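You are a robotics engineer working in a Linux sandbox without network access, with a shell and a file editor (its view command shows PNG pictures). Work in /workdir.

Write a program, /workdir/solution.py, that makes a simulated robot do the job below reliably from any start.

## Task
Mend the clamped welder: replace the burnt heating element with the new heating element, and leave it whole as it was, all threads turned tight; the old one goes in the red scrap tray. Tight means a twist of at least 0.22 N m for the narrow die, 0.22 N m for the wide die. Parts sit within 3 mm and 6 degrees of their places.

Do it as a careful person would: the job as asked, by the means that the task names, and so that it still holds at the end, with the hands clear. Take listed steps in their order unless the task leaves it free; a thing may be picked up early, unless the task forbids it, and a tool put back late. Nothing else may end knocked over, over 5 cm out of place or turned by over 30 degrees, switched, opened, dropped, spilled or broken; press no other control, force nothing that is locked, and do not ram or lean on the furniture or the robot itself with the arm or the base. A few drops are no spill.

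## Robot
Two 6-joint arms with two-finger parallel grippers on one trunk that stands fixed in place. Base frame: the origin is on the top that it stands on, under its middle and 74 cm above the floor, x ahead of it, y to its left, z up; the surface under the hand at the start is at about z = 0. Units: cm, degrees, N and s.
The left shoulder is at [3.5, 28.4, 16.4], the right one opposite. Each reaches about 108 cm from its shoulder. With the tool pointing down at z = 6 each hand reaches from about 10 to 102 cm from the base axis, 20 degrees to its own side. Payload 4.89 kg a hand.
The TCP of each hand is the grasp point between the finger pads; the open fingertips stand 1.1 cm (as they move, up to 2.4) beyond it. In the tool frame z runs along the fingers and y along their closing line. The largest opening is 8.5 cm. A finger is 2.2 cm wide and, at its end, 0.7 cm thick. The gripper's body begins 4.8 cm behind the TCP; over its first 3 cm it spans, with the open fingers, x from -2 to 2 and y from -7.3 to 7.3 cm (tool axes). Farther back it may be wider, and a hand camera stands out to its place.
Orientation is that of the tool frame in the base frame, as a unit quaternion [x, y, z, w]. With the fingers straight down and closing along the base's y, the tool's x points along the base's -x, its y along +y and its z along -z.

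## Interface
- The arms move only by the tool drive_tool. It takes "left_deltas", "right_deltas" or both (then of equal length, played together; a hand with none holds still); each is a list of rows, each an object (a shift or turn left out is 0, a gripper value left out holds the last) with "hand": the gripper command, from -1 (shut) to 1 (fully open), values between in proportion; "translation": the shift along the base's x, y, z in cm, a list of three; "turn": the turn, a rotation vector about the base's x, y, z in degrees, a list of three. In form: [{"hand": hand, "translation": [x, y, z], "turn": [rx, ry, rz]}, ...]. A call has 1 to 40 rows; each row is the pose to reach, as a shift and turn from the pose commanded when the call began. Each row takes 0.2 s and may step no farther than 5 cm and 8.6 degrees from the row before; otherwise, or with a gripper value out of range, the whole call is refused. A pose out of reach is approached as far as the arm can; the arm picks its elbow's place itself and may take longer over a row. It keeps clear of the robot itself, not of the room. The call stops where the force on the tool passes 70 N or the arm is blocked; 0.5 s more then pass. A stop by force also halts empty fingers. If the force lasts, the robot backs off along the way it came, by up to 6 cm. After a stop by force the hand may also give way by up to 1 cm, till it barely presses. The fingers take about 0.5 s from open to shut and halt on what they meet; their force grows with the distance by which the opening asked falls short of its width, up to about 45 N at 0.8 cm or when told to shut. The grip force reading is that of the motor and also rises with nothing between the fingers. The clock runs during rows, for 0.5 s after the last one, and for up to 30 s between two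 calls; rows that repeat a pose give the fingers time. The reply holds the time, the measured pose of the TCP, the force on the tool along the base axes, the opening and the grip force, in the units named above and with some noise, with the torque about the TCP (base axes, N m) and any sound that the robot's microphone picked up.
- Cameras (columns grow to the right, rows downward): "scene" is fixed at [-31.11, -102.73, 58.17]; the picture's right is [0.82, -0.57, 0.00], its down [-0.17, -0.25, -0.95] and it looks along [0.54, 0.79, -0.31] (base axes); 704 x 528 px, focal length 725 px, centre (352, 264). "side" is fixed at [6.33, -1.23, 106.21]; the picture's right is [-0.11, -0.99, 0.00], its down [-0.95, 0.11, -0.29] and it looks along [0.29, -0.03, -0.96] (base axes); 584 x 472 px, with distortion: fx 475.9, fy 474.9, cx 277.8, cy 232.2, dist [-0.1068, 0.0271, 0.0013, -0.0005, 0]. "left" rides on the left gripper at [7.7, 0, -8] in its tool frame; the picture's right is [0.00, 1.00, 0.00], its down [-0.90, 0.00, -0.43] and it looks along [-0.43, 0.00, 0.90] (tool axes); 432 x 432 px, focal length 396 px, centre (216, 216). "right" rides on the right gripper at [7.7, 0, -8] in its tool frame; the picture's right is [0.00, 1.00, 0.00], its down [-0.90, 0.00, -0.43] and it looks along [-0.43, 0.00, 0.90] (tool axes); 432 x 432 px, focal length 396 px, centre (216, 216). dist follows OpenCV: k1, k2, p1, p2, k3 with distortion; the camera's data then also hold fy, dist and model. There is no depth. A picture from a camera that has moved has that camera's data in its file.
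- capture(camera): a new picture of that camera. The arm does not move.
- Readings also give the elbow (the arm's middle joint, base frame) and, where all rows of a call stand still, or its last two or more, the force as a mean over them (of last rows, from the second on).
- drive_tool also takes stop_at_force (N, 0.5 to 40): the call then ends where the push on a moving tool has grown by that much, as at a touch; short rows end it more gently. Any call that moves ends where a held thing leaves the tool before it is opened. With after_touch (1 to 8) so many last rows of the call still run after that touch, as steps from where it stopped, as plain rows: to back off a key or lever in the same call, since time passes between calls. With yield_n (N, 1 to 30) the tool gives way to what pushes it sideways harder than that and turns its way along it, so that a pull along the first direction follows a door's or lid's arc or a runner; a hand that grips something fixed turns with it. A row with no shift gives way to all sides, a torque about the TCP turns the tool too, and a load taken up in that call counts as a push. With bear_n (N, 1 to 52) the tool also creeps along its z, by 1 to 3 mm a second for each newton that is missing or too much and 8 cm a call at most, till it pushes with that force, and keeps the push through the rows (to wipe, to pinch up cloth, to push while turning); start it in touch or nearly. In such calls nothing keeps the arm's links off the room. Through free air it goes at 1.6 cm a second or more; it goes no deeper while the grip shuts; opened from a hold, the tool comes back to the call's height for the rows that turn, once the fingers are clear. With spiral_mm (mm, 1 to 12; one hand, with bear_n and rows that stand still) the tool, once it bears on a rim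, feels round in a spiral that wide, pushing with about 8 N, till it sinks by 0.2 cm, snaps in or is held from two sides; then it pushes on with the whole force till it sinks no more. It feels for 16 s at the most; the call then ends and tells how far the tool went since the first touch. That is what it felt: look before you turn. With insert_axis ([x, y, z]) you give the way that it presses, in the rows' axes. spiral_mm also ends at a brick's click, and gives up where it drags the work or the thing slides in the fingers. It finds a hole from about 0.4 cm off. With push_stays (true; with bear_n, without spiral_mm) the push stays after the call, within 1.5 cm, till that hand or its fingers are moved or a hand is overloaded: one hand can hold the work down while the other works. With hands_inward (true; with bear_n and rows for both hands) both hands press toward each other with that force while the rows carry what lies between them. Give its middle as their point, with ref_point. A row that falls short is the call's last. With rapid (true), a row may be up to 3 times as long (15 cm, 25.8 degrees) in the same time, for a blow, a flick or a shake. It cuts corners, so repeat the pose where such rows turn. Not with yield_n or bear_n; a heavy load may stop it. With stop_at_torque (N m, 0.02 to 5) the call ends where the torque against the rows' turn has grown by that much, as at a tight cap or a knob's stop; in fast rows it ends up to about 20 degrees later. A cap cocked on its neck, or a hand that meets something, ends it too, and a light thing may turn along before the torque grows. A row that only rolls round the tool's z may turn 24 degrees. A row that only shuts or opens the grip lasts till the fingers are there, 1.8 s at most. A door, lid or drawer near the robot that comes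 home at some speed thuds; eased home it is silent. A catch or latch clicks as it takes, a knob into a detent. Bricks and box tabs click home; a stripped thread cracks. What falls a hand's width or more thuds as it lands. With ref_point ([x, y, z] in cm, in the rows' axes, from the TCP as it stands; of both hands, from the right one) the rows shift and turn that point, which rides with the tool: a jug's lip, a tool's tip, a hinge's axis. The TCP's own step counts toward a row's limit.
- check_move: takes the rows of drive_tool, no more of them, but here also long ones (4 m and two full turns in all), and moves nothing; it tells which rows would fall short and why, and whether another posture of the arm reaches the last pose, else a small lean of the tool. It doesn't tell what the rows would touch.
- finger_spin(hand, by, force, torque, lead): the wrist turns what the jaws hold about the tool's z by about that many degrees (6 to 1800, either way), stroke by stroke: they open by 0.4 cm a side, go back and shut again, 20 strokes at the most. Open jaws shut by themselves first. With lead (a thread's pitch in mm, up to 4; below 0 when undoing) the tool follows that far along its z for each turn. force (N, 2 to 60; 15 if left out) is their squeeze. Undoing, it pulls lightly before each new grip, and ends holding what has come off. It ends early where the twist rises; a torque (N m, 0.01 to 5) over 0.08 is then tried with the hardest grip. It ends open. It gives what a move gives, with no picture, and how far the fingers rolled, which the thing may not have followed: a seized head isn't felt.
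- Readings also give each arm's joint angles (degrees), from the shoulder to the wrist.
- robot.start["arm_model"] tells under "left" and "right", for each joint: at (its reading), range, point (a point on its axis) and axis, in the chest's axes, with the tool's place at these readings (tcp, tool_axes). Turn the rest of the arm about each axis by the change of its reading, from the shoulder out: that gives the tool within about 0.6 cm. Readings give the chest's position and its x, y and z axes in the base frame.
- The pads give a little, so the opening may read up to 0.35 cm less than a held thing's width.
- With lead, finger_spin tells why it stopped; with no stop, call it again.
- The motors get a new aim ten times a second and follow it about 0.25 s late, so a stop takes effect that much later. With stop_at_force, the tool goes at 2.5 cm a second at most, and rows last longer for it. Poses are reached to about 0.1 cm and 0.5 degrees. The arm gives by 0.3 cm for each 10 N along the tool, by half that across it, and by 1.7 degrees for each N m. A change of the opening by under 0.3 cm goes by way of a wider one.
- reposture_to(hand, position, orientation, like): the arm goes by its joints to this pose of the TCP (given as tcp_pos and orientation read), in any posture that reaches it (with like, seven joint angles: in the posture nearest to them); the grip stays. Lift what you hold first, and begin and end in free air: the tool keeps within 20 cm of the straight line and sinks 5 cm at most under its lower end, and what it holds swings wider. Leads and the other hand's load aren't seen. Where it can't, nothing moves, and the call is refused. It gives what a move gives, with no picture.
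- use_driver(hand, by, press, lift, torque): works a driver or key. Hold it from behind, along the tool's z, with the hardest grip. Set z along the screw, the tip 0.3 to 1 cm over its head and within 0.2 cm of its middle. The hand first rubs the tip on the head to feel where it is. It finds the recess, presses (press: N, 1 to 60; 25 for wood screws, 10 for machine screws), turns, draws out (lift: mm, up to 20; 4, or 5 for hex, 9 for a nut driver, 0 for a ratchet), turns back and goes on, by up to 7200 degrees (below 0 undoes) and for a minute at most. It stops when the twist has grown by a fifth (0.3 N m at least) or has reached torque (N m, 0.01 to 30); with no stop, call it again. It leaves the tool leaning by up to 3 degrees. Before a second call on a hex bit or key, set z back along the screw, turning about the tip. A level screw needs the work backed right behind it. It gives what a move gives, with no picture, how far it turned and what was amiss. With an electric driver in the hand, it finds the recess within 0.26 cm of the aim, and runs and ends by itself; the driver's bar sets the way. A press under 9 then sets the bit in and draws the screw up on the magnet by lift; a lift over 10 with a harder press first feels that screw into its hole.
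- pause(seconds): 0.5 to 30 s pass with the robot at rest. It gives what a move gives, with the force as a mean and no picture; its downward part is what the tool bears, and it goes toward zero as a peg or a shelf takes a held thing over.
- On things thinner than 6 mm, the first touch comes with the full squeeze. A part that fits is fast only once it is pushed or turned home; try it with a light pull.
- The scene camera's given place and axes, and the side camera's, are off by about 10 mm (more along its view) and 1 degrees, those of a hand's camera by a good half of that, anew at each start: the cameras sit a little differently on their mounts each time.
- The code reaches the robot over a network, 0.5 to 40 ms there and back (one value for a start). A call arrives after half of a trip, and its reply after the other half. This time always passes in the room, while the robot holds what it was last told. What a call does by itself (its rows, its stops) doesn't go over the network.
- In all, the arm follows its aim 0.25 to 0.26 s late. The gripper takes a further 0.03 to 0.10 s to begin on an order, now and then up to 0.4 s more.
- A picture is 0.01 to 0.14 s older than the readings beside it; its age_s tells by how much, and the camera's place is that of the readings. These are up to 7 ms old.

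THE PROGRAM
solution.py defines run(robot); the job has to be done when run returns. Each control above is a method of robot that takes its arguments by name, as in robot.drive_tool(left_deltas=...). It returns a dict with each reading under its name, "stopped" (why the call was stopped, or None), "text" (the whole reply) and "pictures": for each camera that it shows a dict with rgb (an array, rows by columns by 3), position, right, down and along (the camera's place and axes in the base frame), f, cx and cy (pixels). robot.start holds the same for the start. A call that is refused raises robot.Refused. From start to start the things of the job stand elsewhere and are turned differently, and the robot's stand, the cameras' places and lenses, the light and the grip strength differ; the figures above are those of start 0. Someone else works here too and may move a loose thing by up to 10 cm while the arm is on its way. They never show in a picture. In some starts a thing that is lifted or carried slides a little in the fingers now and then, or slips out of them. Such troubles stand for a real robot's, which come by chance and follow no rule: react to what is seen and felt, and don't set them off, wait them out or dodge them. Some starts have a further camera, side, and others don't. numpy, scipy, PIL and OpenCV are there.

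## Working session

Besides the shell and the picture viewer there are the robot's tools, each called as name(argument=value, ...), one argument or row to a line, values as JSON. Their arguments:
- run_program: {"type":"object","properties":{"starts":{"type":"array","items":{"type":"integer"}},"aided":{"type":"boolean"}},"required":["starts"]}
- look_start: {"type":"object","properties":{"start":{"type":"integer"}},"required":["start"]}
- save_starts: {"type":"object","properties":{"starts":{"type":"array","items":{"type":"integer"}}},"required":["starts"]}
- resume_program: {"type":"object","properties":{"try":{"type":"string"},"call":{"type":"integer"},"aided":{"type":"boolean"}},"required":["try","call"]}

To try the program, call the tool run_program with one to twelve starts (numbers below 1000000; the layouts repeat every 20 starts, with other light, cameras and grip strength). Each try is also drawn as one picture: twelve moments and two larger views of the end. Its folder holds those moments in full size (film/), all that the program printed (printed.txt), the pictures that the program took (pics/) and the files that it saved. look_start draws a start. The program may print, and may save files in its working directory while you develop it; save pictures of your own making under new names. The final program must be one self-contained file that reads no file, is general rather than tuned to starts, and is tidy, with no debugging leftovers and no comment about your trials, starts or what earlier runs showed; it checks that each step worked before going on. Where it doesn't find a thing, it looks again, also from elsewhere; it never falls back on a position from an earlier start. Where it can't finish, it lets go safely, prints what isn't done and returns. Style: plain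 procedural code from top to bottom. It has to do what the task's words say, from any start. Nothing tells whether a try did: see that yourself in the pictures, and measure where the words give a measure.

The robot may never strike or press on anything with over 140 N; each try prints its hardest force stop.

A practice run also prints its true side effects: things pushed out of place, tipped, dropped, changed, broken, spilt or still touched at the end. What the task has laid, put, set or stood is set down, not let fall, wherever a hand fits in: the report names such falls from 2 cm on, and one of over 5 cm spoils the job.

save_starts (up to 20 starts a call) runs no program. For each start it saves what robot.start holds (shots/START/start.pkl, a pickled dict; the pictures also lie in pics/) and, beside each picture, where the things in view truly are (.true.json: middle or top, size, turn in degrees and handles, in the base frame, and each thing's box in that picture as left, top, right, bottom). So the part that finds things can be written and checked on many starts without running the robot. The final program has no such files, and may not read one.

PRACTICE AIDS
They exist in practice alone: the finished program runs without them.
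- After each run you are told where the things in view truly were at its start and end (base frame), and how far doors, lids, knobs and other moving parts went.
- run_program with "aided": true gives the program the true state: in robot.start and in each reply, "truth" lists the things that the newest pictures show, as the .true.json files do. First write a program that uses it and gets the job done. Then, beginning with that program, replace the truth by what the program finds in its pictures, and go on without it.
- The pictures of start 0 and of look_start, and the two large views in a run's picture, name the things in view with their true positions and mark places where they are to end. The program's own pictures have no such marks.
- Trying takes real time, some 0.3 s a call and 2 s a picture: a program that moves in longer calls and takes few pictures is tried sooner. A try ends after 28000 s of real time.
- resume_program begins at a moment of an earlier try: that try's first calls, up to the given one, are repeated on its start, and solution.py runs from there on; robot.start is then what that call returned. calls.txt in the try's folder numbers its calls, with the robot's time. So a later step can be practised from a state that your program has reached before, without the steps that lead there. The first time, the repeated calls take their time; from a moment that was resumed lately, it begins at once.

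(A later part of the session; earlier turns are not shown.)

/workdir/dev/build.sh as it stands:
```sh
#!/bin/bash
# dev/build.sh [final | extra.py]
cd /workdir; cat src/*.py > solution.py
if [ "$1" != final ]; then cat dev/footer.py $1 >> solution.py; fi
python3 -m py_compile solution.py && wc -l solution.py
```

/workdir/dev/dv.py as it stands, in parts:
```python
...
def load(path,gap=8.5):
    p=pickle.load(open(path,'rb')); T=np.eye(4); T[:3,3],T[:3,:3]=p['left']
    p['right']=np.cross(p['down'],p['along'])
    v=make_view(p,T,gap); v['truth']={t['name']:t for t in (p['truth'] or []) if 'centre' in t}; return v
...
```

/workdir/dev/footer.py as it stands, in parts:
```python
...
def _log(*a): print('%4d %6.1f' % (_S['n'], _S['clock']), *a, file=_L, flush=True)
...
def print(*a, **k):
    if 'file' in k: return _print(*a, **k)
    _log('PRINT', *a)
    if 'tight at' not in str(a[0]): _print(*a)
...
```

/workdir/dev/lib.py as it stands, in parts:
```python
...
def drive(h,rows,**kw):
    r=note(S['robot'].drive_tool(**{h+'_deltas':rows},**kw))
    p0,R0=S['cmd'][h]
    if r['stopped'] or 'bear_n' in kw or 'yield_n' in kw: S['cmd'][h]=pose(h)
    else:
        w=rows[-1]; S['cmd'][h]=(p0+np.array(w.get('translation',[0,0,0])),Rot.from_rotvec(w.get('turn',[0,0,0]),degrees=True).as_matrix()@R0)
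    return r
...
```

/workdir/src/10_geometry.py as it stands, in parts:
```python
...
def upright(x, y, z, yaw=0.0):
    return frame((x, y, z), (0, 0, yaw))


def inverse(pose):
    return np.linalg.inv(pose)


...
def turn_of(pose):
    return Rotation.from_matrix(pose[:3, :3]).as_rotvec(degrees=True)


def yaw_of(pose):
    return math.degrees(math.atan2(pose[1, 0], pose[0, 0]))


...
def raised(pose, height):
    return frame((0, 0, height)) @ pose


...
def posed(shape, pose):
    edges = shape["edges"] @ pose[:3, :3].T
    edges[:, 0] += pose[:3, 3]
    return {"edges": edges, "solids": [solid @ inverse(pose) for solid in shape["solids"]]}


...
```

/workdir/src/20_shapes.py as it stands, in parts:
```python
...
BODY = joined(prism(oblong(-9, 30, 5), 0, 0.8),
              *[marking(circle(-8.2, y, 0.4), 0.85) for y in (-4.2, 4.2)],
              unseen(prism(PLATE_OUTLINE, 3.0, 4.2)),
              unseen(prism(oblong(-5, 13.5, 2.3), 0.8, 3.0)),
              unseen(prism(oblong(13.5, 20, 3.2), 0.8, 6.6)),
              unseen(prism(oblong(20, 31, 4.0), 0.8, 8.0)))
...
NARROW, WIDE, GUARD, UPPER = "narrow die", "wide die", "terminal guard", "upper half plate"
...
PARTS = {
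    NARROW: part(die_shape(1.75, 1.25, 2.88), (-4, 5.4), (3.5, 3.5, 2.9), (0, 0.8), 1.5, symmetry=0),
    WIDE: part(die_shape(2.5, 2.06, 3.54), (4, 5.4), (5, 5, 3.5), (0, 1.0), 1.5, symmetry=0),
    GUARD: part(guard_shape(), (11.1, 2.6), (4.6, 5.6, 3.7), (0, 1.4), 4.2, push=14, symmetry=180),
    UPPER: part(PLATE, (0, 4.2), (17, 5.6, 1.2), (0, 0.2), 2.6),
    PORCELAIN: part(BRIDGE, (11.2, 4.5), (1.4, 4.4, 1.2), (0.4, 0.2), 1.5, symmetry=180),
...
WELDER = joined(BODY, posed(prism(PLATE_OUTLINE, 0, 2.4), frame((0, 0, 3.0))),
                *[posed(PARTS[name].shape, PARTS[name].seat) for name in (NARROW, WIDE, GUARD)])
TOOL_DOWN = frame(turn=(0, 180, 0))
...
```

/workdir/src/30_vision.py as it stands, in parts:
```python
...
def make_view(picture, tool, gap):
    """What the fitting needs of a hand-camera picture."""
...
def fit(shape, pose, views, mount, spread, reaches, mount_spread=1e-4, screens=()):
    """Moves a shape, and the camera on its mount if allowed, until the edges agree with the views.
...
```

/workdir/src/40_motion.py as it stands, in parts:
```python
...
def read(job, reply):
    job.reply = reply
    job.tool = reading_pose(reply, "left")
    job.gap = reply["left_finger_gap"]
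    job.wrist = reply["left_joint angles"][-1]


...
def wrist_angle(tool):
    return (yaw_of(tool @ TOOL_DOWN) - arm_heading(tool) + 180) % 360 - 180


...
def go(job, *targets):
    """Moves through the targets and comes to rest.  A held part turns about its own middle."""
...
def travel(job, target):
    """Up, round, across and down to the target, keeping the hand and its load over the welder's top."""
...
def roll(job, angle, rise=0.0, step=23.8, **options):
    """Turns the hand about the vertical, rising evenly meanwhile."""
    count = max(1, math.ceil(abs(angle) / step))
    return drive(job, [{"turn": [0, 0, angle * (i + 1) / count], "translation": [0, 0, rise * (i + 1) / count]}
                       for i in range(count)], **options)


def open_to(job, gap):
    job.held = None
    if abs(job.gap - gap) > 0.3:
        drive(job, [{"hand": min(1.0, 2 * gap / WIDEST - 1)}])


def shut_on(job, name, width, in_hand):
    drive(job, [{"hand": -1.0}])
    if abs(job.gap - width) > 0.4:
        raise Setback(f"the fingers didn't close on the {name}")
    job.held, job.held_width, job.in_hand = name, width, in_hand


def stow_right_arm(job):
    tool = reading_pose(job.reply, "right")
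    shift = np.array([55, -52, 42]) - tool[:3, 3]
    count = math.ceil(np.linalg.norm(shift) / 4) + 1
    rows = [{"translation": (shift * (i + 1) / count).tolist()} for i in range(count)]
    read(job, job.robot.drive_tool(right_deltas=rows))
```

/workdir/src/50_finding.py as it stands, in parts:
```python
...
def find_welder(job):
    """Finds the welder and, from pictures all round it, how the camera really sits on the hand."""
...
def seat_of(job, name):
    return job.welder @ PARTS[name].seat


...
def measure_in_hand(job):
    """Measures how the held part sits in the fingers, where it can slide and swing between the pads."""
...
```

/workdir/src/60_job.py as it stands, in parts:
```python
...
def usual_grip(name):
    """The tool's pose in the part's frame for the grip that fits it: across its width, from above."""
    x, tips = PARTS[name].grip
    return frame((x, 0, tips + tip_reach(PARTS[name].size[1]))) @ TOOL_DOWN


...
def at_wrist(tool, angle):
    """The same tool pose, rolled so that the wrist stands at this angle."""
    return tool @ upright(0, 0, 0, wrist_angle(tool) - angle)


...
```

```bash
cd /workdir && cat runs/018_start0/printed.txt | cut -c1-300; cat > dev/t20.py <<'E'
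import pickle,json,cv2,numpy as np
ims=[]
seen={}
for k in range(20):
    s=pickle.load(open(f'/workdir/shots/{k}/start.pkl','rb'))
    t=json.load(open(f'/workdir/shots/{k}/pics/000_side.true.json'))
    t=t if isinstance(t,list) else t.get('things',t)
    pl=[x for x in t if x.get('name')=='upper half plate']
    c=pl[0]['centre'][:2] if pl else None
    print(k,c)
    if c is None or tuple(c) in seen: continue
    seen[tuple(c)]=k
    p=s['pictures']['side']
    R=np.array([p['right'],p['down'],p['along']]); 
    xs=np.arange(80,-20,-0.5); ys=np.arange(85,20,-0.5)
    G=np.dstack([*np.meshgrid(xs,ys,indexing='ij'),np.zeros((len(xs),len(ys)))])
    L=(G-p['position'])@R.T
    K=np.array([[p['f'],0,p['cx']],[0,p.get('fy',p['f']),p['cy']],[0,0,1]])
    px,_=cv2.projectPoints(L.reshape(-1,3),np.zeros(3),np.zeros(3),K,np.array(p.get('dist') or [0]*5,float))
    im=cv2.remap(np.ascontiguousarray(p['rgb'][:,:,::-1]),px.reshape(len(xs),len(ys),2).astype(np.float32),None,cv2.INTER_LINEAR)
    im=cv2.resize(im,None,fx=1.5,fy=1.5)
    for y in (50,60,70): 
        u=int((85-y)*3); cv2.line(im,(u,0),(u,12),(0,0,255),1); cv2.putText(im,str(y),(u-8,22),0,0.35,(0,0,255))
    cv2.putText(im,'%d %s'%(k,c),(2,290),0,0.4,(0,255,255))
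    ims.append(im)
while len(ims)%5: ims.append(ims[0]*0)
cv2.imwrite('dev/v1.png',np.vstack([np.hstack(ims[i:i+5]) for i in range(0,len(ims),5)]))
E
python3 dev/t20.py | tr '\n' ';'
```

```text
Stopped: the arm was stopped on its way. Not done: put the burnt heating element in the tray; fit the new heating element; fit the porcelain bridge; fit the upper half plate; fit the terminal guard; screw on the wide die; screw on the narrow die.
t=425
0 [38.2, -3.0];Traceback (most recent call last):
  File "/workdir/dev/t20.py", line 19, in <module>
    px,_=cv2.projectPoints(L.reshape(-1,3),np.zeros(3),np.zeros(3),K,np.array(p.get('dist') or [0]*5,float))
                                                                              ^^^^^^^^^^^^^^^^^^^^^^
ValueError: The truth value of an array with more than one element is ambiguous. Use a.any() or a.all()
```

View /workdir/dev/v1.png

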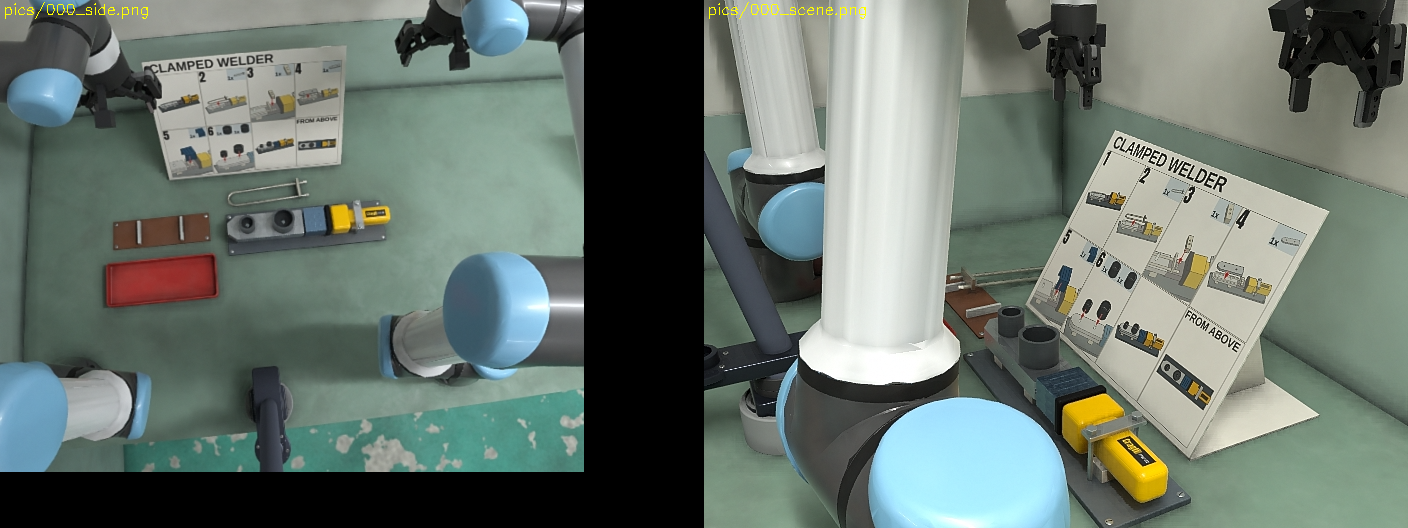

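```bash
cd /workdir && sed -i "s/np.array(p.get('dist') or \[0\]\*5,float)/np.array([0]*5 if p.get('dist') is None else p['dist'],float)/" dev/t20.py && python3 dev/t20.py | tr '\n' ';'
```

```text
0 [38.2, -3.0];1 [38.2, -3.0];2 [38.2, -3.0];3 [38.2, 2.0];4 [38.2, -3.0];5 [38.2, 7.0];6 [33.2, 7.0];7 [28.2, -3.0];8 [33.2, 2.0];9 [33.2, -3.0];10 [38.2, 2.0];11 [38.2, -3.0];12 [38.2, -3.0];13 [38.2, 7.0];14 [38.2, -3.0];15 [38.2, -3.0];16 [38.2, 2.0];17 [38.2, 2.0];18 [38.2, -3.0];19 [38.2, -3.0];
```

View /workdir/dev/v1.png

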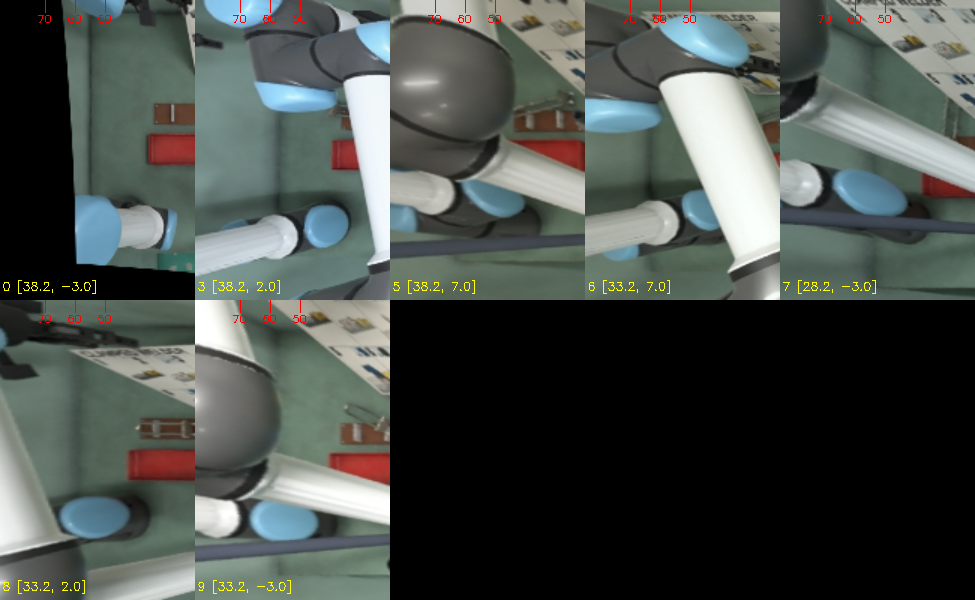

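```bash
cd /workdir && awk '($1>=43 && $1<=72) || ($1>=240 && $1<=258)' runs/018_start0/log.txt | grep -v '    fit' | sed "s/'translation'/t/; s/'turn'/r/; s/ T \[[^]]*\]//; s/stopped in row/S/" | cut -c1-190
```

```text
  43   67.5   . 1 {'hand': 0.13} {} [38.39, 0.88, 14.51] F [-0.3, 1.1, 0.3] g 4.85 0.0 j -53.1 
  44   68.4   . 2 {t: [-0.2, 0.04, -3.0], r: [-0.08, 0.23, 0.19]} {} [38.22, 0.98, 11.46] F [0.1, 0.5, -0.3] g 4.85 0.1 j -53.0 
  45   69.3   . 2 {t: [-0.02, -0.05, 0.04], r: [-0.32, -0.0, 0.0]} {} [38.17, 0.93, 11.47] F [-0.1, 0.1, 0.4] g 4.85 0.1 j -53.2 
  46   70.2   . 2 {t: [0.02, -0.01, 0.03], r: [0.0, -0.33, 0.0]} {} [38.15, 0.86, 11.57] F [0.3, -0.4, -0.5] g 4.85 0.1 j -53.1 
  47   71.2   . 2 {t: [0.04, 0.05, -0.05], r: [0.4, 0.0, 0.0]} {} [38.16, 0.86, 11.48] F [0.2, -0.6, -0.4] g 4.85 0.0 j -52.9 
  48   72.1   . 2 {t: [0.03, 0.05, 0.02], r: [-0.0, 0.32, 0.0]} {} [38.2, 0.96, 11.48] F [0.4, -0.5, -0.1] g 4.85 0.0 j -53.0 
  49   73.0   . 2 {t: [-0.01, -0.03, 0.02], r: [-0.32, -0.0, 0.0]} {} [38.15, 0.84, 11.56] F [0.1, 1.2, -0.8] g 4.85 0.0 j -53.1 
  50   74.0   . 2 {t: [0.04, 0.07, -0.04], r: [0.0, -0.25, 0.0]} {} [38.22, 0.95, 11.57] F [-0.1, -0.2, -0.6] g 4.85 0.1 j -53.2 
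  51   76.1   . 8 {t: [-0.03, -0.03, -3.07]} {'stop_at_force': 8} [38.17, 0.97, 8.5] F [0.2, -0.4, 0.0] g 4.85 0.0 j -53.2 
  52   77.6   . 5 {r: [0.0, 0.0, -110.8], t: [0.0, 0.0, 0.0]} {} [38.13, 0.93, 8.59] F [-0.2, 0.4, 0.0] g 4.85 0.1 j -163.7 
  53   78.6   . 2 {t: [0.06, -0.01, -0.09], r: [-0.04, -0.23, 0.01]} {} [38.2, 0.89, 8.45] F [0.4, -0.5, -0.1] g 4.85 0.0 j -163.5 
  54   79.5   . 2 {t: [-0.01, 0.03, 0.04], r: [0.25, 0.0, -0.33]} {} [38.21, 0.89, 8.46] F [0.1, -0.2, -0.1] g 4.85 0.1 j -163.7 
  55   80.4   . 2 {t: [-0.01, 0.03, 0.03], r: [-0.23, 0.0, 0.0]} {} [38.13, 0.95, 8.46] F [-0.4, -0.1, -0.7] g 4.85 0.0 j -163.7 
  56   81.4   . 2 {t: [0.05, -0.02, 0.03], r: [-0.23, 0.0, 0.0]} {} [38.17, 0.91, 8.44] F [-0.9, 1.1, -0.6] g 4.85 0.1 j -163.9 
  57   82.5   . 1 {'hand': -1.0} {} [38.2, 0.99, 8.45] F [1.0, 3.5, 1.3] g 3.46 44.7 j -163.8 
  58   85.8   . 14 {r: [0.0, 0.0, 328.0], t: [0.0, 0.0, 0.11]} {} [38.16, 1.04, 8.57] F [-3.5, 7.6, -1.3] g 3.41 44.4 j 164.3 
  59   87.2   . 8 {t: [0.0, 0.0, 1.2]} {'stop_at_force': 10} [38.16, 1.03, 8.57] F [-4.1, 2.8, 0.1] g 3.41 44.6 j 164.4 S 4 (left hand): the force on the tool changed by as much as was asked
  59   87.2 FEEL narrow die True [38.16  1.03  5.48] y127.4 t0.0 seat [-0.11 -0.03  0.07]
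  60   88.6   . 1 {'hand': 0.11} {} [38.16, 1.03, 8.57] F [-0.1, 0.0, 0.1] g 4.74 0.0 j 164.5 
  61   92.0   . 14 {r: [0.0, 0.0, -328.5], t: [0.0, 0.0, 0.0]} {} [38.23, 0.93, 8.58] F [-0.7, -0.1, -0.6] g 4.74 0.1 j -164.7 
  62   93.0   . 2 {t: [-0.04, -0.01, 0.03], r: [0.34, -0.07, -0.12]} {} [38.23, 0.92, 8.58] F [-0.1, 0.4, -0.1] g 4.74 0.0 j -164.3 
  63   93.9   . 2 {t: [-0.03, 0.0, 0.03], r: [-0.0, 0.24, -0.0]} {} [38.23, 0.92, 8.59] F [0.2, -0.8, -0.2] g 4.74 0.0 j -164.3 
  64   94.8   . 2 {t: [-0.03, 0.0, 0.02], r: [-0.0, 0.24, -0.0]} {} [38.09, 0.88, 8.6] F [-1.1, 0.2, 0.8] g 4.74 0.1 j -164.5 
  65   95.7   . 2 {t: [0.09, 0.04, 0.01], r: [-0.0, -0.46, -0.0]} {} [38.26, 0.96, 8.68] F [-0.5, -1.2, -0.1] g 4.74 0.0 j -164.4 
  66   96.7   . 2 {t: [-0.06, -0.03, -0.06], r: [-0.0, 0.24, -0.0]} {} [38.25, 0.96, 8.56] F [0.2, -0.4, 0.2] g 4.74 0.1 j -164.4 
  67   97.6   . 2 {t: [-0.05, -0.03, 0.04], r: [-0.0, 0.24, -0.0]} {} [38.15, 0.9, 8.63] F [0.4, -0.8, 0.1] g 4.74 0.1 j -164.5 
  68   98.5   . 2 {t: [0.04, 0.02, -0.02], r: [0.0, -0.48, -0.23]} {} [38.15, 0.9, 8.63] F [-0.2, -0.1, -0.7] g 4.74 0.1 j -164.8 
  69   99.5   . 1 {'hand': -1.0} {} [38.22, 0.99, 8.65] F [2.0, 1.9, 0.1] g 3.43 44.2 j -164.8 
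  70  102.8   . 14 {r: [0.0, 0.0, 328.0], t: [0.0, 0.0, 0.11]} {} [38.19, 0.99, 8.75] F [2.0, 3.6, 0.4] g 3.43 45.0 j 163.3 
  71  104.1   . 8 {t: [0.0, 0.0, 1.2]} {'stop_at_force': 10} [38.19, 0.99, 8.75] F [1.1, 0.6, -0.8] g 3.43 44.7 j 163.3 S 4 (left hand): the force on the tool changed by as much as was asked
  71  104.1 FEEL narrow die True [38.21  0.99  5.66] y126.3 t0.4 seat [-0.07  0.02  0.25]
  72  105.1   . 1 {'hand': 0.11} {} [38.13, 0.9, 8.77] F [0.7, -0.7, 0.4] g 4.73 0.0 j 163.4 
 240  363.3   . 1 {'hand': 0.62} {} [38.1, -3.3, 12.36] F [0.0, -0.1, 0.5] g 6.91 0.2 j -49.2 
 241  364.5   . 3 {t: [0.1, 0.22, -3.75], r: [-0.49, -0.01, 0.19]} {} [38.33, -3.05, 8.68] F [0.6, 0.2, 0.0] g 6.91 0.0 j -49.3 
 242  365.4   . 2 {t: [-0.11, -0.02, -0.06], r: [0.24, 0.0, -0.37]} {} [38.23, -2.99, 8.68] F [-0.6, 1.2, 0.5] g 6.91 0.1 j -49.8 
 243  366.3   . 2 {t: [-0.03, -0.08, -0.06], r: [0.24, 0.0, 0.0]} {} [38.16, -3.11, 8.54] F [-0.1, -0.3, -0.5] g 6.91 0.1 j -49.5 
 244  367.3   . 2 {t: [0.03, 0.03, 0.06], r: [-0.32, -0.0, 0.0]} {} [38.16, -3.11, 8.66] F [0.0, 0.2, 0.6] g 6.91 0.1 j -49.7 
 245  368.2   . 2 {t: [0.03, 0.03, -0.04], r: [0.0, -0.33, 0.0]} {} [38.16, -3.11, 8.55] F [-0.3, 0.1, -0.4] g 6.91 0.0 j -49.5 
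 246  369.1   . 2 {t: [0.03, 0.03, 0.05], r: [0.0, 0.4, 0.0]} {} [38.23, -3.04, 8.67] F [0.0, 0.2, 0.5] g 6.91 0.0 j -49.8 
 247  370.1   . 2 {t: [-0.03, -0.03, -0.05], r: [0.0, -0.33, 0.0]} {} [38.2, -3.09, 8.61] F [0.8, 0.4, 0.5] g 6.91 0.1 j -49.6 
 248  371.8   . 6 {t: [-0.0, 0.01, -2.23]} {'stop_at_force': 8} [38.2, -3.08, 6.36] F [0.1, 0.3, 0.3] g 6.91 0.2 j -49.6 
 249  372.7   . 2 {t: [-0.0, 0.0, 0.02], r: [0.08, 0.07, 0.19]} {} [38.2, -3.08, 6.37] F [0.2, 0.1, -0.2] g 6.91 0.1 j -49.6 
 250  374.2   . 1 {'hand': -1.0} {} [38.15, -3.04, 6.41] F [-0.9, 0.2, 0.0] g 5.61 44.6 j -49.6 
 251  376.3   . 8 {t: [0.0, 0.0, 3.1]} {'stop_at_force': 35} [38.11, -3.07, 9.57] F [-0.4, -0.2, -3.7] g 5.61 44.8 j -49.5 
 251  376.3 FEEL upper half plate False [38.12 -3.07  7.41] y-90.0 t0.0 seat [-0.01 -0.08  3.2 ]
 252  378.6   . 9 {t: [-11.92, -0.52, -3.4], r: [0.0, -0.0, 0.0]} {} [26.12, -3.55, 6.12] F [0.3, -0.6, -2.7] g 5.61 44.6 j -39.4 
 253  378.6 INHAND upper half plate [ 0.05 -0.04  0.01] [-0.22  0.14  0.04] [26.08 -3.6   3.95] y-90.1 t0.1 y-90.0 t0 z[3.9, 5.1]
 254  379.9   . 2 {t: [0.11, 0.02, -0.44], r: [-0.06, 0.01, 0.16]} {} [26.3, -3.5, 5.63] F [-0.2, 0.3, -2.3] g 5.61 45.0 j -39.2 
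 255  381.8   . 7 {t: [0.0, 0.0, -2.8]} {'stop_at_force': 4} [26.3, -3.5, 2.87] F [0.1, 0.4, -2.2] g 5.61 44.3 j -39.2 
 255  381.8 FEEL upper half plate False [26.27 -3.55  0.7 ] y-89.6 t0.1 seat [  0.46 -11.93  -3.51]
 256  384.1   . 15 {t: [0.0, 0.0, -1.5]} {'stop_at_force': 3} [26.39, -3.49, 2.23] F [-0.2, -0.4, -2.3] g 5.61 44.7 j -39.2 S 9 (left hand): the force on the tool changed by as much as was a
 256  384.1 FEEL upper half plate True [26.36 -3.54  0.06] y-89.6 t0.1 seat [  0.45 -11.84  -4.15]
 257  385.1   . 1 {'hand': 0.58} {} [26.31, -3.46, 2.23] F [-0.4, -0.5, -0.1] g 6.75 0.1 j -39.2 
 258  386.2   . 3 {t: [0.0, 0.0, 4.2], r: [-0.0, 0.0, -0.0]} {} [26.37, -3.49, 6.37] F [0.7, -0.2, 0.5] g 6.75 0.1 j -39.2 
 258  386.2 DONE upper half plate park
```

```bash
cd /workdir && cat >> dev/dv.py <<'E'
import json
def run_views(d):
    out={}
    for r in pickle.load(open(d+'/rec.pkl','rb')):
        out[r['n']]=r
    return out
def run_view(d,r,idx):
    fs=sorted(glob.glob(d+'/pics/*_left.png'))[1:]
    f=fs[idx]; p=json.load(open(f[:-3]+'json')); p['rgb']=cv2.imread(f)[:,:,::-1]
    return make_view(p,r['tool'],r['gap'])
E
cat runs/018_start0/pics/016_left.json; cat > dev/t21.py <<'E'
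exec(open('/workdir/dev/dv.py').read())
FINE = [4, 4, 3, 3, 2, 2, 1.5, 1, 1]
d='/workdir/runs/018_start0'
R=list(run_views(d).values())
V=[run_view(d,r,i) for i,r in enumerate(R)]
m=R[-1]['mount']; W=R[-1]['welder']; T=upright(38.2,-3,0,-90)
for i,(r,v) in enumerate(zip(R,V)):
    if i>=11: break
    out=[]
    for nm,sh in [('all',WELDER)]+[(n[:5],posed(PARTS[n].shape,PARTS[n].seat)) for n in (NARROW,WIDE,GUARD,UPPER)]+[('base',BODY)]:
        p,_,s=fit(sh,W,[v],m,[1,1,1e-3,1e-3,1e-3,1e-3],FINE,screens=posed(WELDER,W)['solids'])
        out.append('%s %s'%(nm,(p-T)[:2,3]))
    print(r['n'],'yaw %4.0f'%yaw_of(r['tool']@TOOL_DOWN),*out)
E
python3 dev/t21.py
```

```text
{"position": [38.13, -11.58, 29.29], "right": [-0.0062, 1.0, -0.0072], "down": [1.0, 0.0064, 0.0059], "along": [0.006, -0.0071, -1.0], "f": 395.7, "cx": 216.0, "cy": 216.0, "age_s": 0.041}4 yaw    0 all [ 0.04 -0.13] narro [-0.   -0.08] wide  [-0.   -0.08] termi [-0.   -0.08] upper [-0.   -0.08] base [ 0.04 -0.13]
7 yaw   -0 all [ 0.  -0.1] narro [-0.   -0.08] wide  [-0.   -0.08] termi [-0.01 -0.15] upper [ 0.   -0.11] base [-0.    0.25]
10 yaw   -0 all [-0.   -0.06] narro [-0.   -0.03] wide  [-0.02 -0.05] termi [ 0.03 -0.04] upper [ 0.01 -0.18] base [-0.04 -0.08]
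13 yaw    0 all [-0.   -0.07] narro [ 0.01 -0.04] wide  [-0.   -0.05] termi [-0.  -0.1] upper [-0.   -0.08] base [-0.01 -0.08]
16 yaw    0 all [ 0.   -0.08] narro [-0.   -0.07] wide  [-0.01 -0.08] termi [ 0.01 -0.11] upper [-0.01 -0.08] base [ 0.02 -0.11]
19 yaw   90 all [ 0.01 -0.09] narro [-0.   -0.08] wide  [ 0.01 -0.08] termi [0.02 0.08] upper [ 0.01 -0.1 ] base [ 0.   -0.13]
22 yaw   45 all [-0.01 -0.07] narro [ 0.   -0.04] wide  [-0.   -0.06] termi [-0.01 -0.1 ] upper [-0.   -0.08] base [-0.02 -0.07]
26 yaw  -90 all [-0.01 -0.07] narro [-0.01 -0.05] wide  [-0.01 -0.07] termi [-0.02 -0.11] upper [-0.01 -0.05] base [ 0.   -0.08]
29 yaw -160 all [-0.02 -0.09] narro [-0.02 -0.07] wide  [-0.02 -0.08] termi [-0.06 -0.15] upper [-0.02 -0.09] base [ 0.02 -0.07]
32 yaw  -90 all [-0.01 -0.08] narro [-0.01 -0.09] wide  [-0.01 -0.08] termi [ 0.   -0.07] upper [-0.02 -0.04] base [ 0.   -0.09]
35 yaw  -90 all [ 0.02 -0.07] narro [ 0.01 -0.05] wide  [ 0.01 -0.06] termi [-0.   -0.09] upper [ 0.02 -0.09] base [0.02 0.03]
```

```bash
cd /workdir && cat > dev/x1.py <<'E'
def _run(robot):
    job = SimpleNamespace(robot=robot, held=None, held_width=0.0, in_hand=np.eye(4), mount=np.eye(4),
                          welder=None, table=0.0, bare=None, survey=[], places={}, spots={}, views={}, blocked=[], strokes={})
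    read(job, robot.start)
    job.camera_in_tool = inverse(job.tool) @ make_view(robot.start["pictures"]["left"], job.tool, job.gap)["camera"]
    stow_right_arm(job); find_welder(job)
    for name in (NARROW,):
        job.places[name] = seat_of(job, name)
        tool = job.places[name] @ usual_grip(name)
        travel(job, raised(tool,5)); open_to(job, 5); go(job, tool)
        for w in (-150,-90,-30,30,90,150):
            open_to(job, 4.8); roll(job, w-job.wrist); go(job, at_wrist(tool, wrist_angle(job.tool)))
            before=job.tool
            shut_on(job, name, 3.5, inverse(usual_grip(name)))
            read(job, robot.pause(seconds=0.6))
            measure_in_hand(job)
            _log('EXP', w, 'yaw %.1f'%yaw_of(job.tool@TOOL_DOWN), 'before', before[:2,3], 'after', job.tool[:2,3], 'F', job.reply['left_ft_force'], 'inh', job.in_hand[:3,3], 'die', (job.tool@job.in_hand)[:3,3], 'seat', job.places[name][:2,3]*0+seat_of(job,name)[:2,3], 'tilt', turn_of(upright(0,0,0,-yaw_of(job.tool@TOOL_DOWN))@job.tool@TOOL_DOWN))
        open_to(job, 5); go(job, raised(job.tool,6))
np.set_printoptions(precision=3)
E
dev/build.sh dev/x1.py
```

```text
1142 solution.py
```

run_program(
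  starts=[0,23,27],
  aided=true,
)

```text
start 0: the program ran to its end; ended at 97 s after 75 calls; force stops 0; side effects: none; picture: runs/019_start0/film.png
truly, at the start (base frame, cm): new heating element middle [47.5, -4.2, 0.9], turned -87.0 degrees; upper half plate middle [38.2, -3.0, 4.8], turned -90.0 degrees; terminal guard middle [38.2, -14.1, 4.4], turned -90.0 degrees; narrow die middle [38.2, 1.0, 6.9], turned -90.0 degrees; wide die middle [38.2, -7.0, 7.2], turned -90.0 degrees; red scrap tray top [28.7, 21.5, 0.4], turned -90.0 degrees; leaflet middle [63.1, -2.0, 13.3], turned -90.0 degrees; red scrap tray middle [28.7, 21.5, 1.1], turned -90.0 degrees
truly, at the end (base frame, cm): new heating element middle [47.5, -4.2, 0.9], turned -87.0 degrees; upper half plate middle [38.2, -3.0, 4.8], turned -90.0 degrees; terminal guard middle [38.2, -14.1, 4.4], turned -90.0 degrees; narrow die middle [38.2, 1.0, 6.9], turned -89.0 degrees; wide die middle [38.2, -7.0, 7.2], turned -90.0 degrees; red scrap tray top [28.7, 21.5, 0.4], turned -90.0 degrees; leaflet middle [63.1, -2.0, 13.3], turned -90.0 degrees; red scrap tray middle [28.7, 21.5, 1.1], turned -90.0 degrees
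t=98

start 23: the program ran to its end; ended at 96 s after 75 calls; force stops 0; side effects: none; picture: runs/019_start23/film.png
truly, at the start (base frame, cm): new heating element middle [43.1, 31.1, 2.1], turned 84.0 degrees; upper half plate middle [38.2, 2.0, 4.8], turned -90.0 degrees; terminal guard middle [38.2, -9.1, 4.4], turned -90.0 degrees; narrow die middle [38.2, 6.0, 6.9], turned -90.0 degrees; wide die middle [38.2, -2.0, 7.2], turned -90.0 degrees; red scrap tray top [28.7, 26.5, 0.4], turned -90.0 degrees; leaflet middle [57.2, -3.8, 13.3], turned -92.0 degrees; red scrap tray middle [28.7, 26.5, 1.1], turned -90.0 degrees
truly, at the end (base frame, cm): new heating element middle [43.1, 31.1, 2.1], turned 84.0 degrees; upper half plate middle [38.2, 2.0, 4.8], turned -90.0 degrees; terminal guard middle [38.2, -9.1, 4.4], turned -90.0 degrees; narrow die middle [38.2, 6.0, 6.9], turned -90.0 degrees; wide die middle [38.2, -2.0, 7.2], turned -90.0 degrees; red scrap tray top [28.7, 26.5, 0.4], turned -90.0 degrees; leaflet middle [57.2, -3.8, 13.3], turned -92.0 degrees; red scrap tray middle [28.7, 26.5, 1.1], turned -90.0 degrees
t=96

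start 27: the program ran to its end; ended at 99 s after 75 calls; force stops 0; side effects: none; picture: runs/019_start27/film.png
truly, at the start (base frame, cm): new heating element middle [39.3, 25.8, 1.8], turned -179.0 degrees; upper half plate middle [28.2, -3.0, 4.8], turned -90.0 degrees; terminal guard middle [28.2, -14.1, 4.4], turned -90.0 degrees; narrow die middle [28.2, 1.0, 6.9], turned -90.0 degrees; wide die middle [28.2, -7.0, 7.2], turned -90.0 degrees; red scrap tray top [18.7, 21.5, 0.4], turned -90.0 degrees; leaflet middle [46.9, -4.8, 13.3], turned -91.0 degrees; red scrap tray middle [18.7, 21.5, 1.1], turned -90.0 degrees
truly, at the end (base frame, cm): new heating element middle [39.3, 25.8, 1.8], turned -179.0 degrees; upper half plate middle [28.2, -3.0, 4.8], turned -90.0 degrees; terminal guard middle [28.2, -14.1, 4.4], turned -90.0 degrees; narrow die middle [28.2, 1.0, 6.9], turned -90.0 degrees; wide die middle [28.2, -7.0, 7.2], turned -90.0 degrees; red scrap tray top [18.7, 21.5, 0.4], turned -90.0 degrees; leaflet middle [46.9, -4.8, 13.3], turned -91.0 degrees; red scrap tray middle [18.7, 21.5, 1.1], turned -90.0 degrees
t=100
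```

```bash
cd /workdir && for d in runs/019_*; do grep -h 'WELDER\|EXP' $d/log.txt | cut -c13-240; done
```

```text
WELDER [38.204 -3.082  0.029] y-90.0 t0.0 [ 0.427 -0.109 -0.881] [0.29  0.093 0.067] T [38.2, -3.0, 4.8] y-90.0 t0 z[4.2, 5.4]
EXP -150 yaw 172.9 before [38.12  0.89] after [38.15  1.02] F [1.0, 3.4, 0.3] inh [0.071 0.069 3.056] die [38.206  0.937  5.484] seat [38.201  0.918] tilt [ 0.121 -0.107  0.   ]
EXP -90 yaw -127.1 before [38.19  0.98] after [38.19  0.98] F [-2.4, 1.9, 0.5] inh [-0.034  0.023  3.044] die [38.191  0.933  5.506] seat [38.201  0.918] tilt [ 0.103 -0.051  0.   ]
EXP -30 yaw -66.7 before [38.23  0.87] after [38.27  0.88] F [2.5, -1.8, 1.9] inh [ 0.075 -0.073  3.095] die [38.171  0.929  5.525] seat [38.201  0.918] tilt [ 0.033  0.159 -0.   ]
EXP 30 yaw -7.1 before [38.19  0.93] after [38.2   0.99] F [-3.0, 2.8, 0.7] inh [ 0.11  -0.066  2.821] die [38.066  0.94   5.729] seat [38.201  0.918] tilt [-0.021  0.343  0.   ]
EXP 90 yaw 53.2 before [38.23  0.93] after [38.14  0.9 ] F [-4.2, 2.7, 0.3] inh [-0.073 -0.015  3.014] die [38.185  0.944  5.495] seat [38.201  0.918] tilt [ 0.103  0.205 -0.   ]
EXP 150 yaw 112.7 before [38.25  0.93] after [38.22  0.91] F [-2.4, -0.8, 0.4] inh [-0.009  0.041  3.021] die [38.185  0.912  5.499] seat [38.201  0.918] tilt [-0.191 -0.127 -0.   ]
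WELDER [38.112  1.919  0.015] y-90.0 t0.0 [-0.156 -0.292  0.682] [-0.254 -0.035  0.417] T [38.2, 2.0, 4.8] y-90.0 t0 z[4.2, 5.4]
EXP -150 yaw 177.7 before [38.06  5.98] after [38.06  5.97] F [-0.8, -0.5, -0.4] inh [0.069 0.017 3.089] die [38.141  5.968  5.502] seat [38.113  5.92 ] tilt [-0.348  0.222  0.001]
EXP -90 yaw -121.8 before [38.06  5.99] after [38.15  5.89] F [2.5, -0.8, -0.1] inh [ 0.052 -0.082  3.023] die [38.116  5.975  5.487] seat [38.113  5.92 ] tilt [ 0.156  0.044 -0.   ]
EXP -30 yaw -62.1 before [38.05  5.92] after [38.17  6.05] F [-0.4, 2.4, 0.1] inh [-0.068 -0.11   3.016] die [38.111  5.949  5.494] seat [38.113  5.92 ] tilt [ 0.196  0.118 -0.   ]
EXP 30 yaw -2.2 before [38.07  5.83] after [38.14  5.99] F [-0.7, 2.8, 0.9] inh [ 0.018 -0.081  3.138] die [38.125  5.922  5.472] seat [38.113  5.92 ] tilt [ 0.231 -0.11   0.   ]
EXP 90 yaw 57.5 before [38.13  5.95] after [38.15  5.93] F [3.6, -1.3, 0.7] inh [ 0.026 -0.012  3.105] die [38.151  5.904  5.475] seat [38.113  5.92 ] tilt [-0.055 -0.1   -0.   ]
EXP 150 yaw 118.0 before [38.02  5.84] after [38.23  5.9 ] F [4.3, 2.2, 1.5] inh [-0.066  0.054  3.146] die [38.174  5.934  5.464] seat [38.113  5.92 ] tilt [-0.374  0.177  0.001]
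WELDER [28.229 -3.048 -0.026] y-90.0 t0.0 [-0.074 -0.769  1.055] [-0.425  0.104 -0.021] T [28.2, -3.0, 4.8] y-90.0 t0 z[4.2, 5.4]
EXP -150 yaw 165.4 before [28.25  0.99] after [28.24  0.99] F [0.7, 1.4, 0.9] inh [0.001 0.044 3.093] die [28.222  0.935  5.417] seat [28.227  0.953] tilt [ 0.242 -0.085  0.   ]
EXP -90 yaw -135.0 before [28.29  0.98] after [28.25  1.03] F [-3.6, 2.2, 1.4] inh [-0.101  0.051  3.133] die [28.219  0.945  5.387] seat [28.227  0.953] tilt [-0.23   0.343  0.001]
EXP -30 yaw -74.7 before [28.28  0.86] after [28.25  0.84] F [-0.4, 0.2, 0.4] inh [ 0.137 -0.009  3.084] die [28.219  0.967  5.436] seat [28.227  0.953] tilt [ 0.23  -0.113  0.   ]
EXP 30 yaw -15.2 before [28.18  0.98] after [28.19  1.  ] F [0.3, 0.6, 0.2] inh [-0.045 -0.044  3.103] die [28.222  0.946  5.397] seat [28.227  0.953] tilt [ 0. -0.  0.]
EXP 90 yaw 45.4 before [28.21  1.01] after [28.21  1.01] F [-0.4, 0.8, 0.7] inh [ 0.021 -0.043  3.089] die [28.212  0.966  5.411] seat [28.227  0.953] tilt [ 0.194  0.167 -0.   ]
EXP 150 yaw 105.1 before [28.24  0.91] after [28.22  0.9 ] F [0.4, 0.2, 0.0] inh [-0.067 -0.013  3.136] die [28.217  0.96   5.373] seat [28.227  0.953] tilt [ 0.021  0.161 -0.   ]
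```

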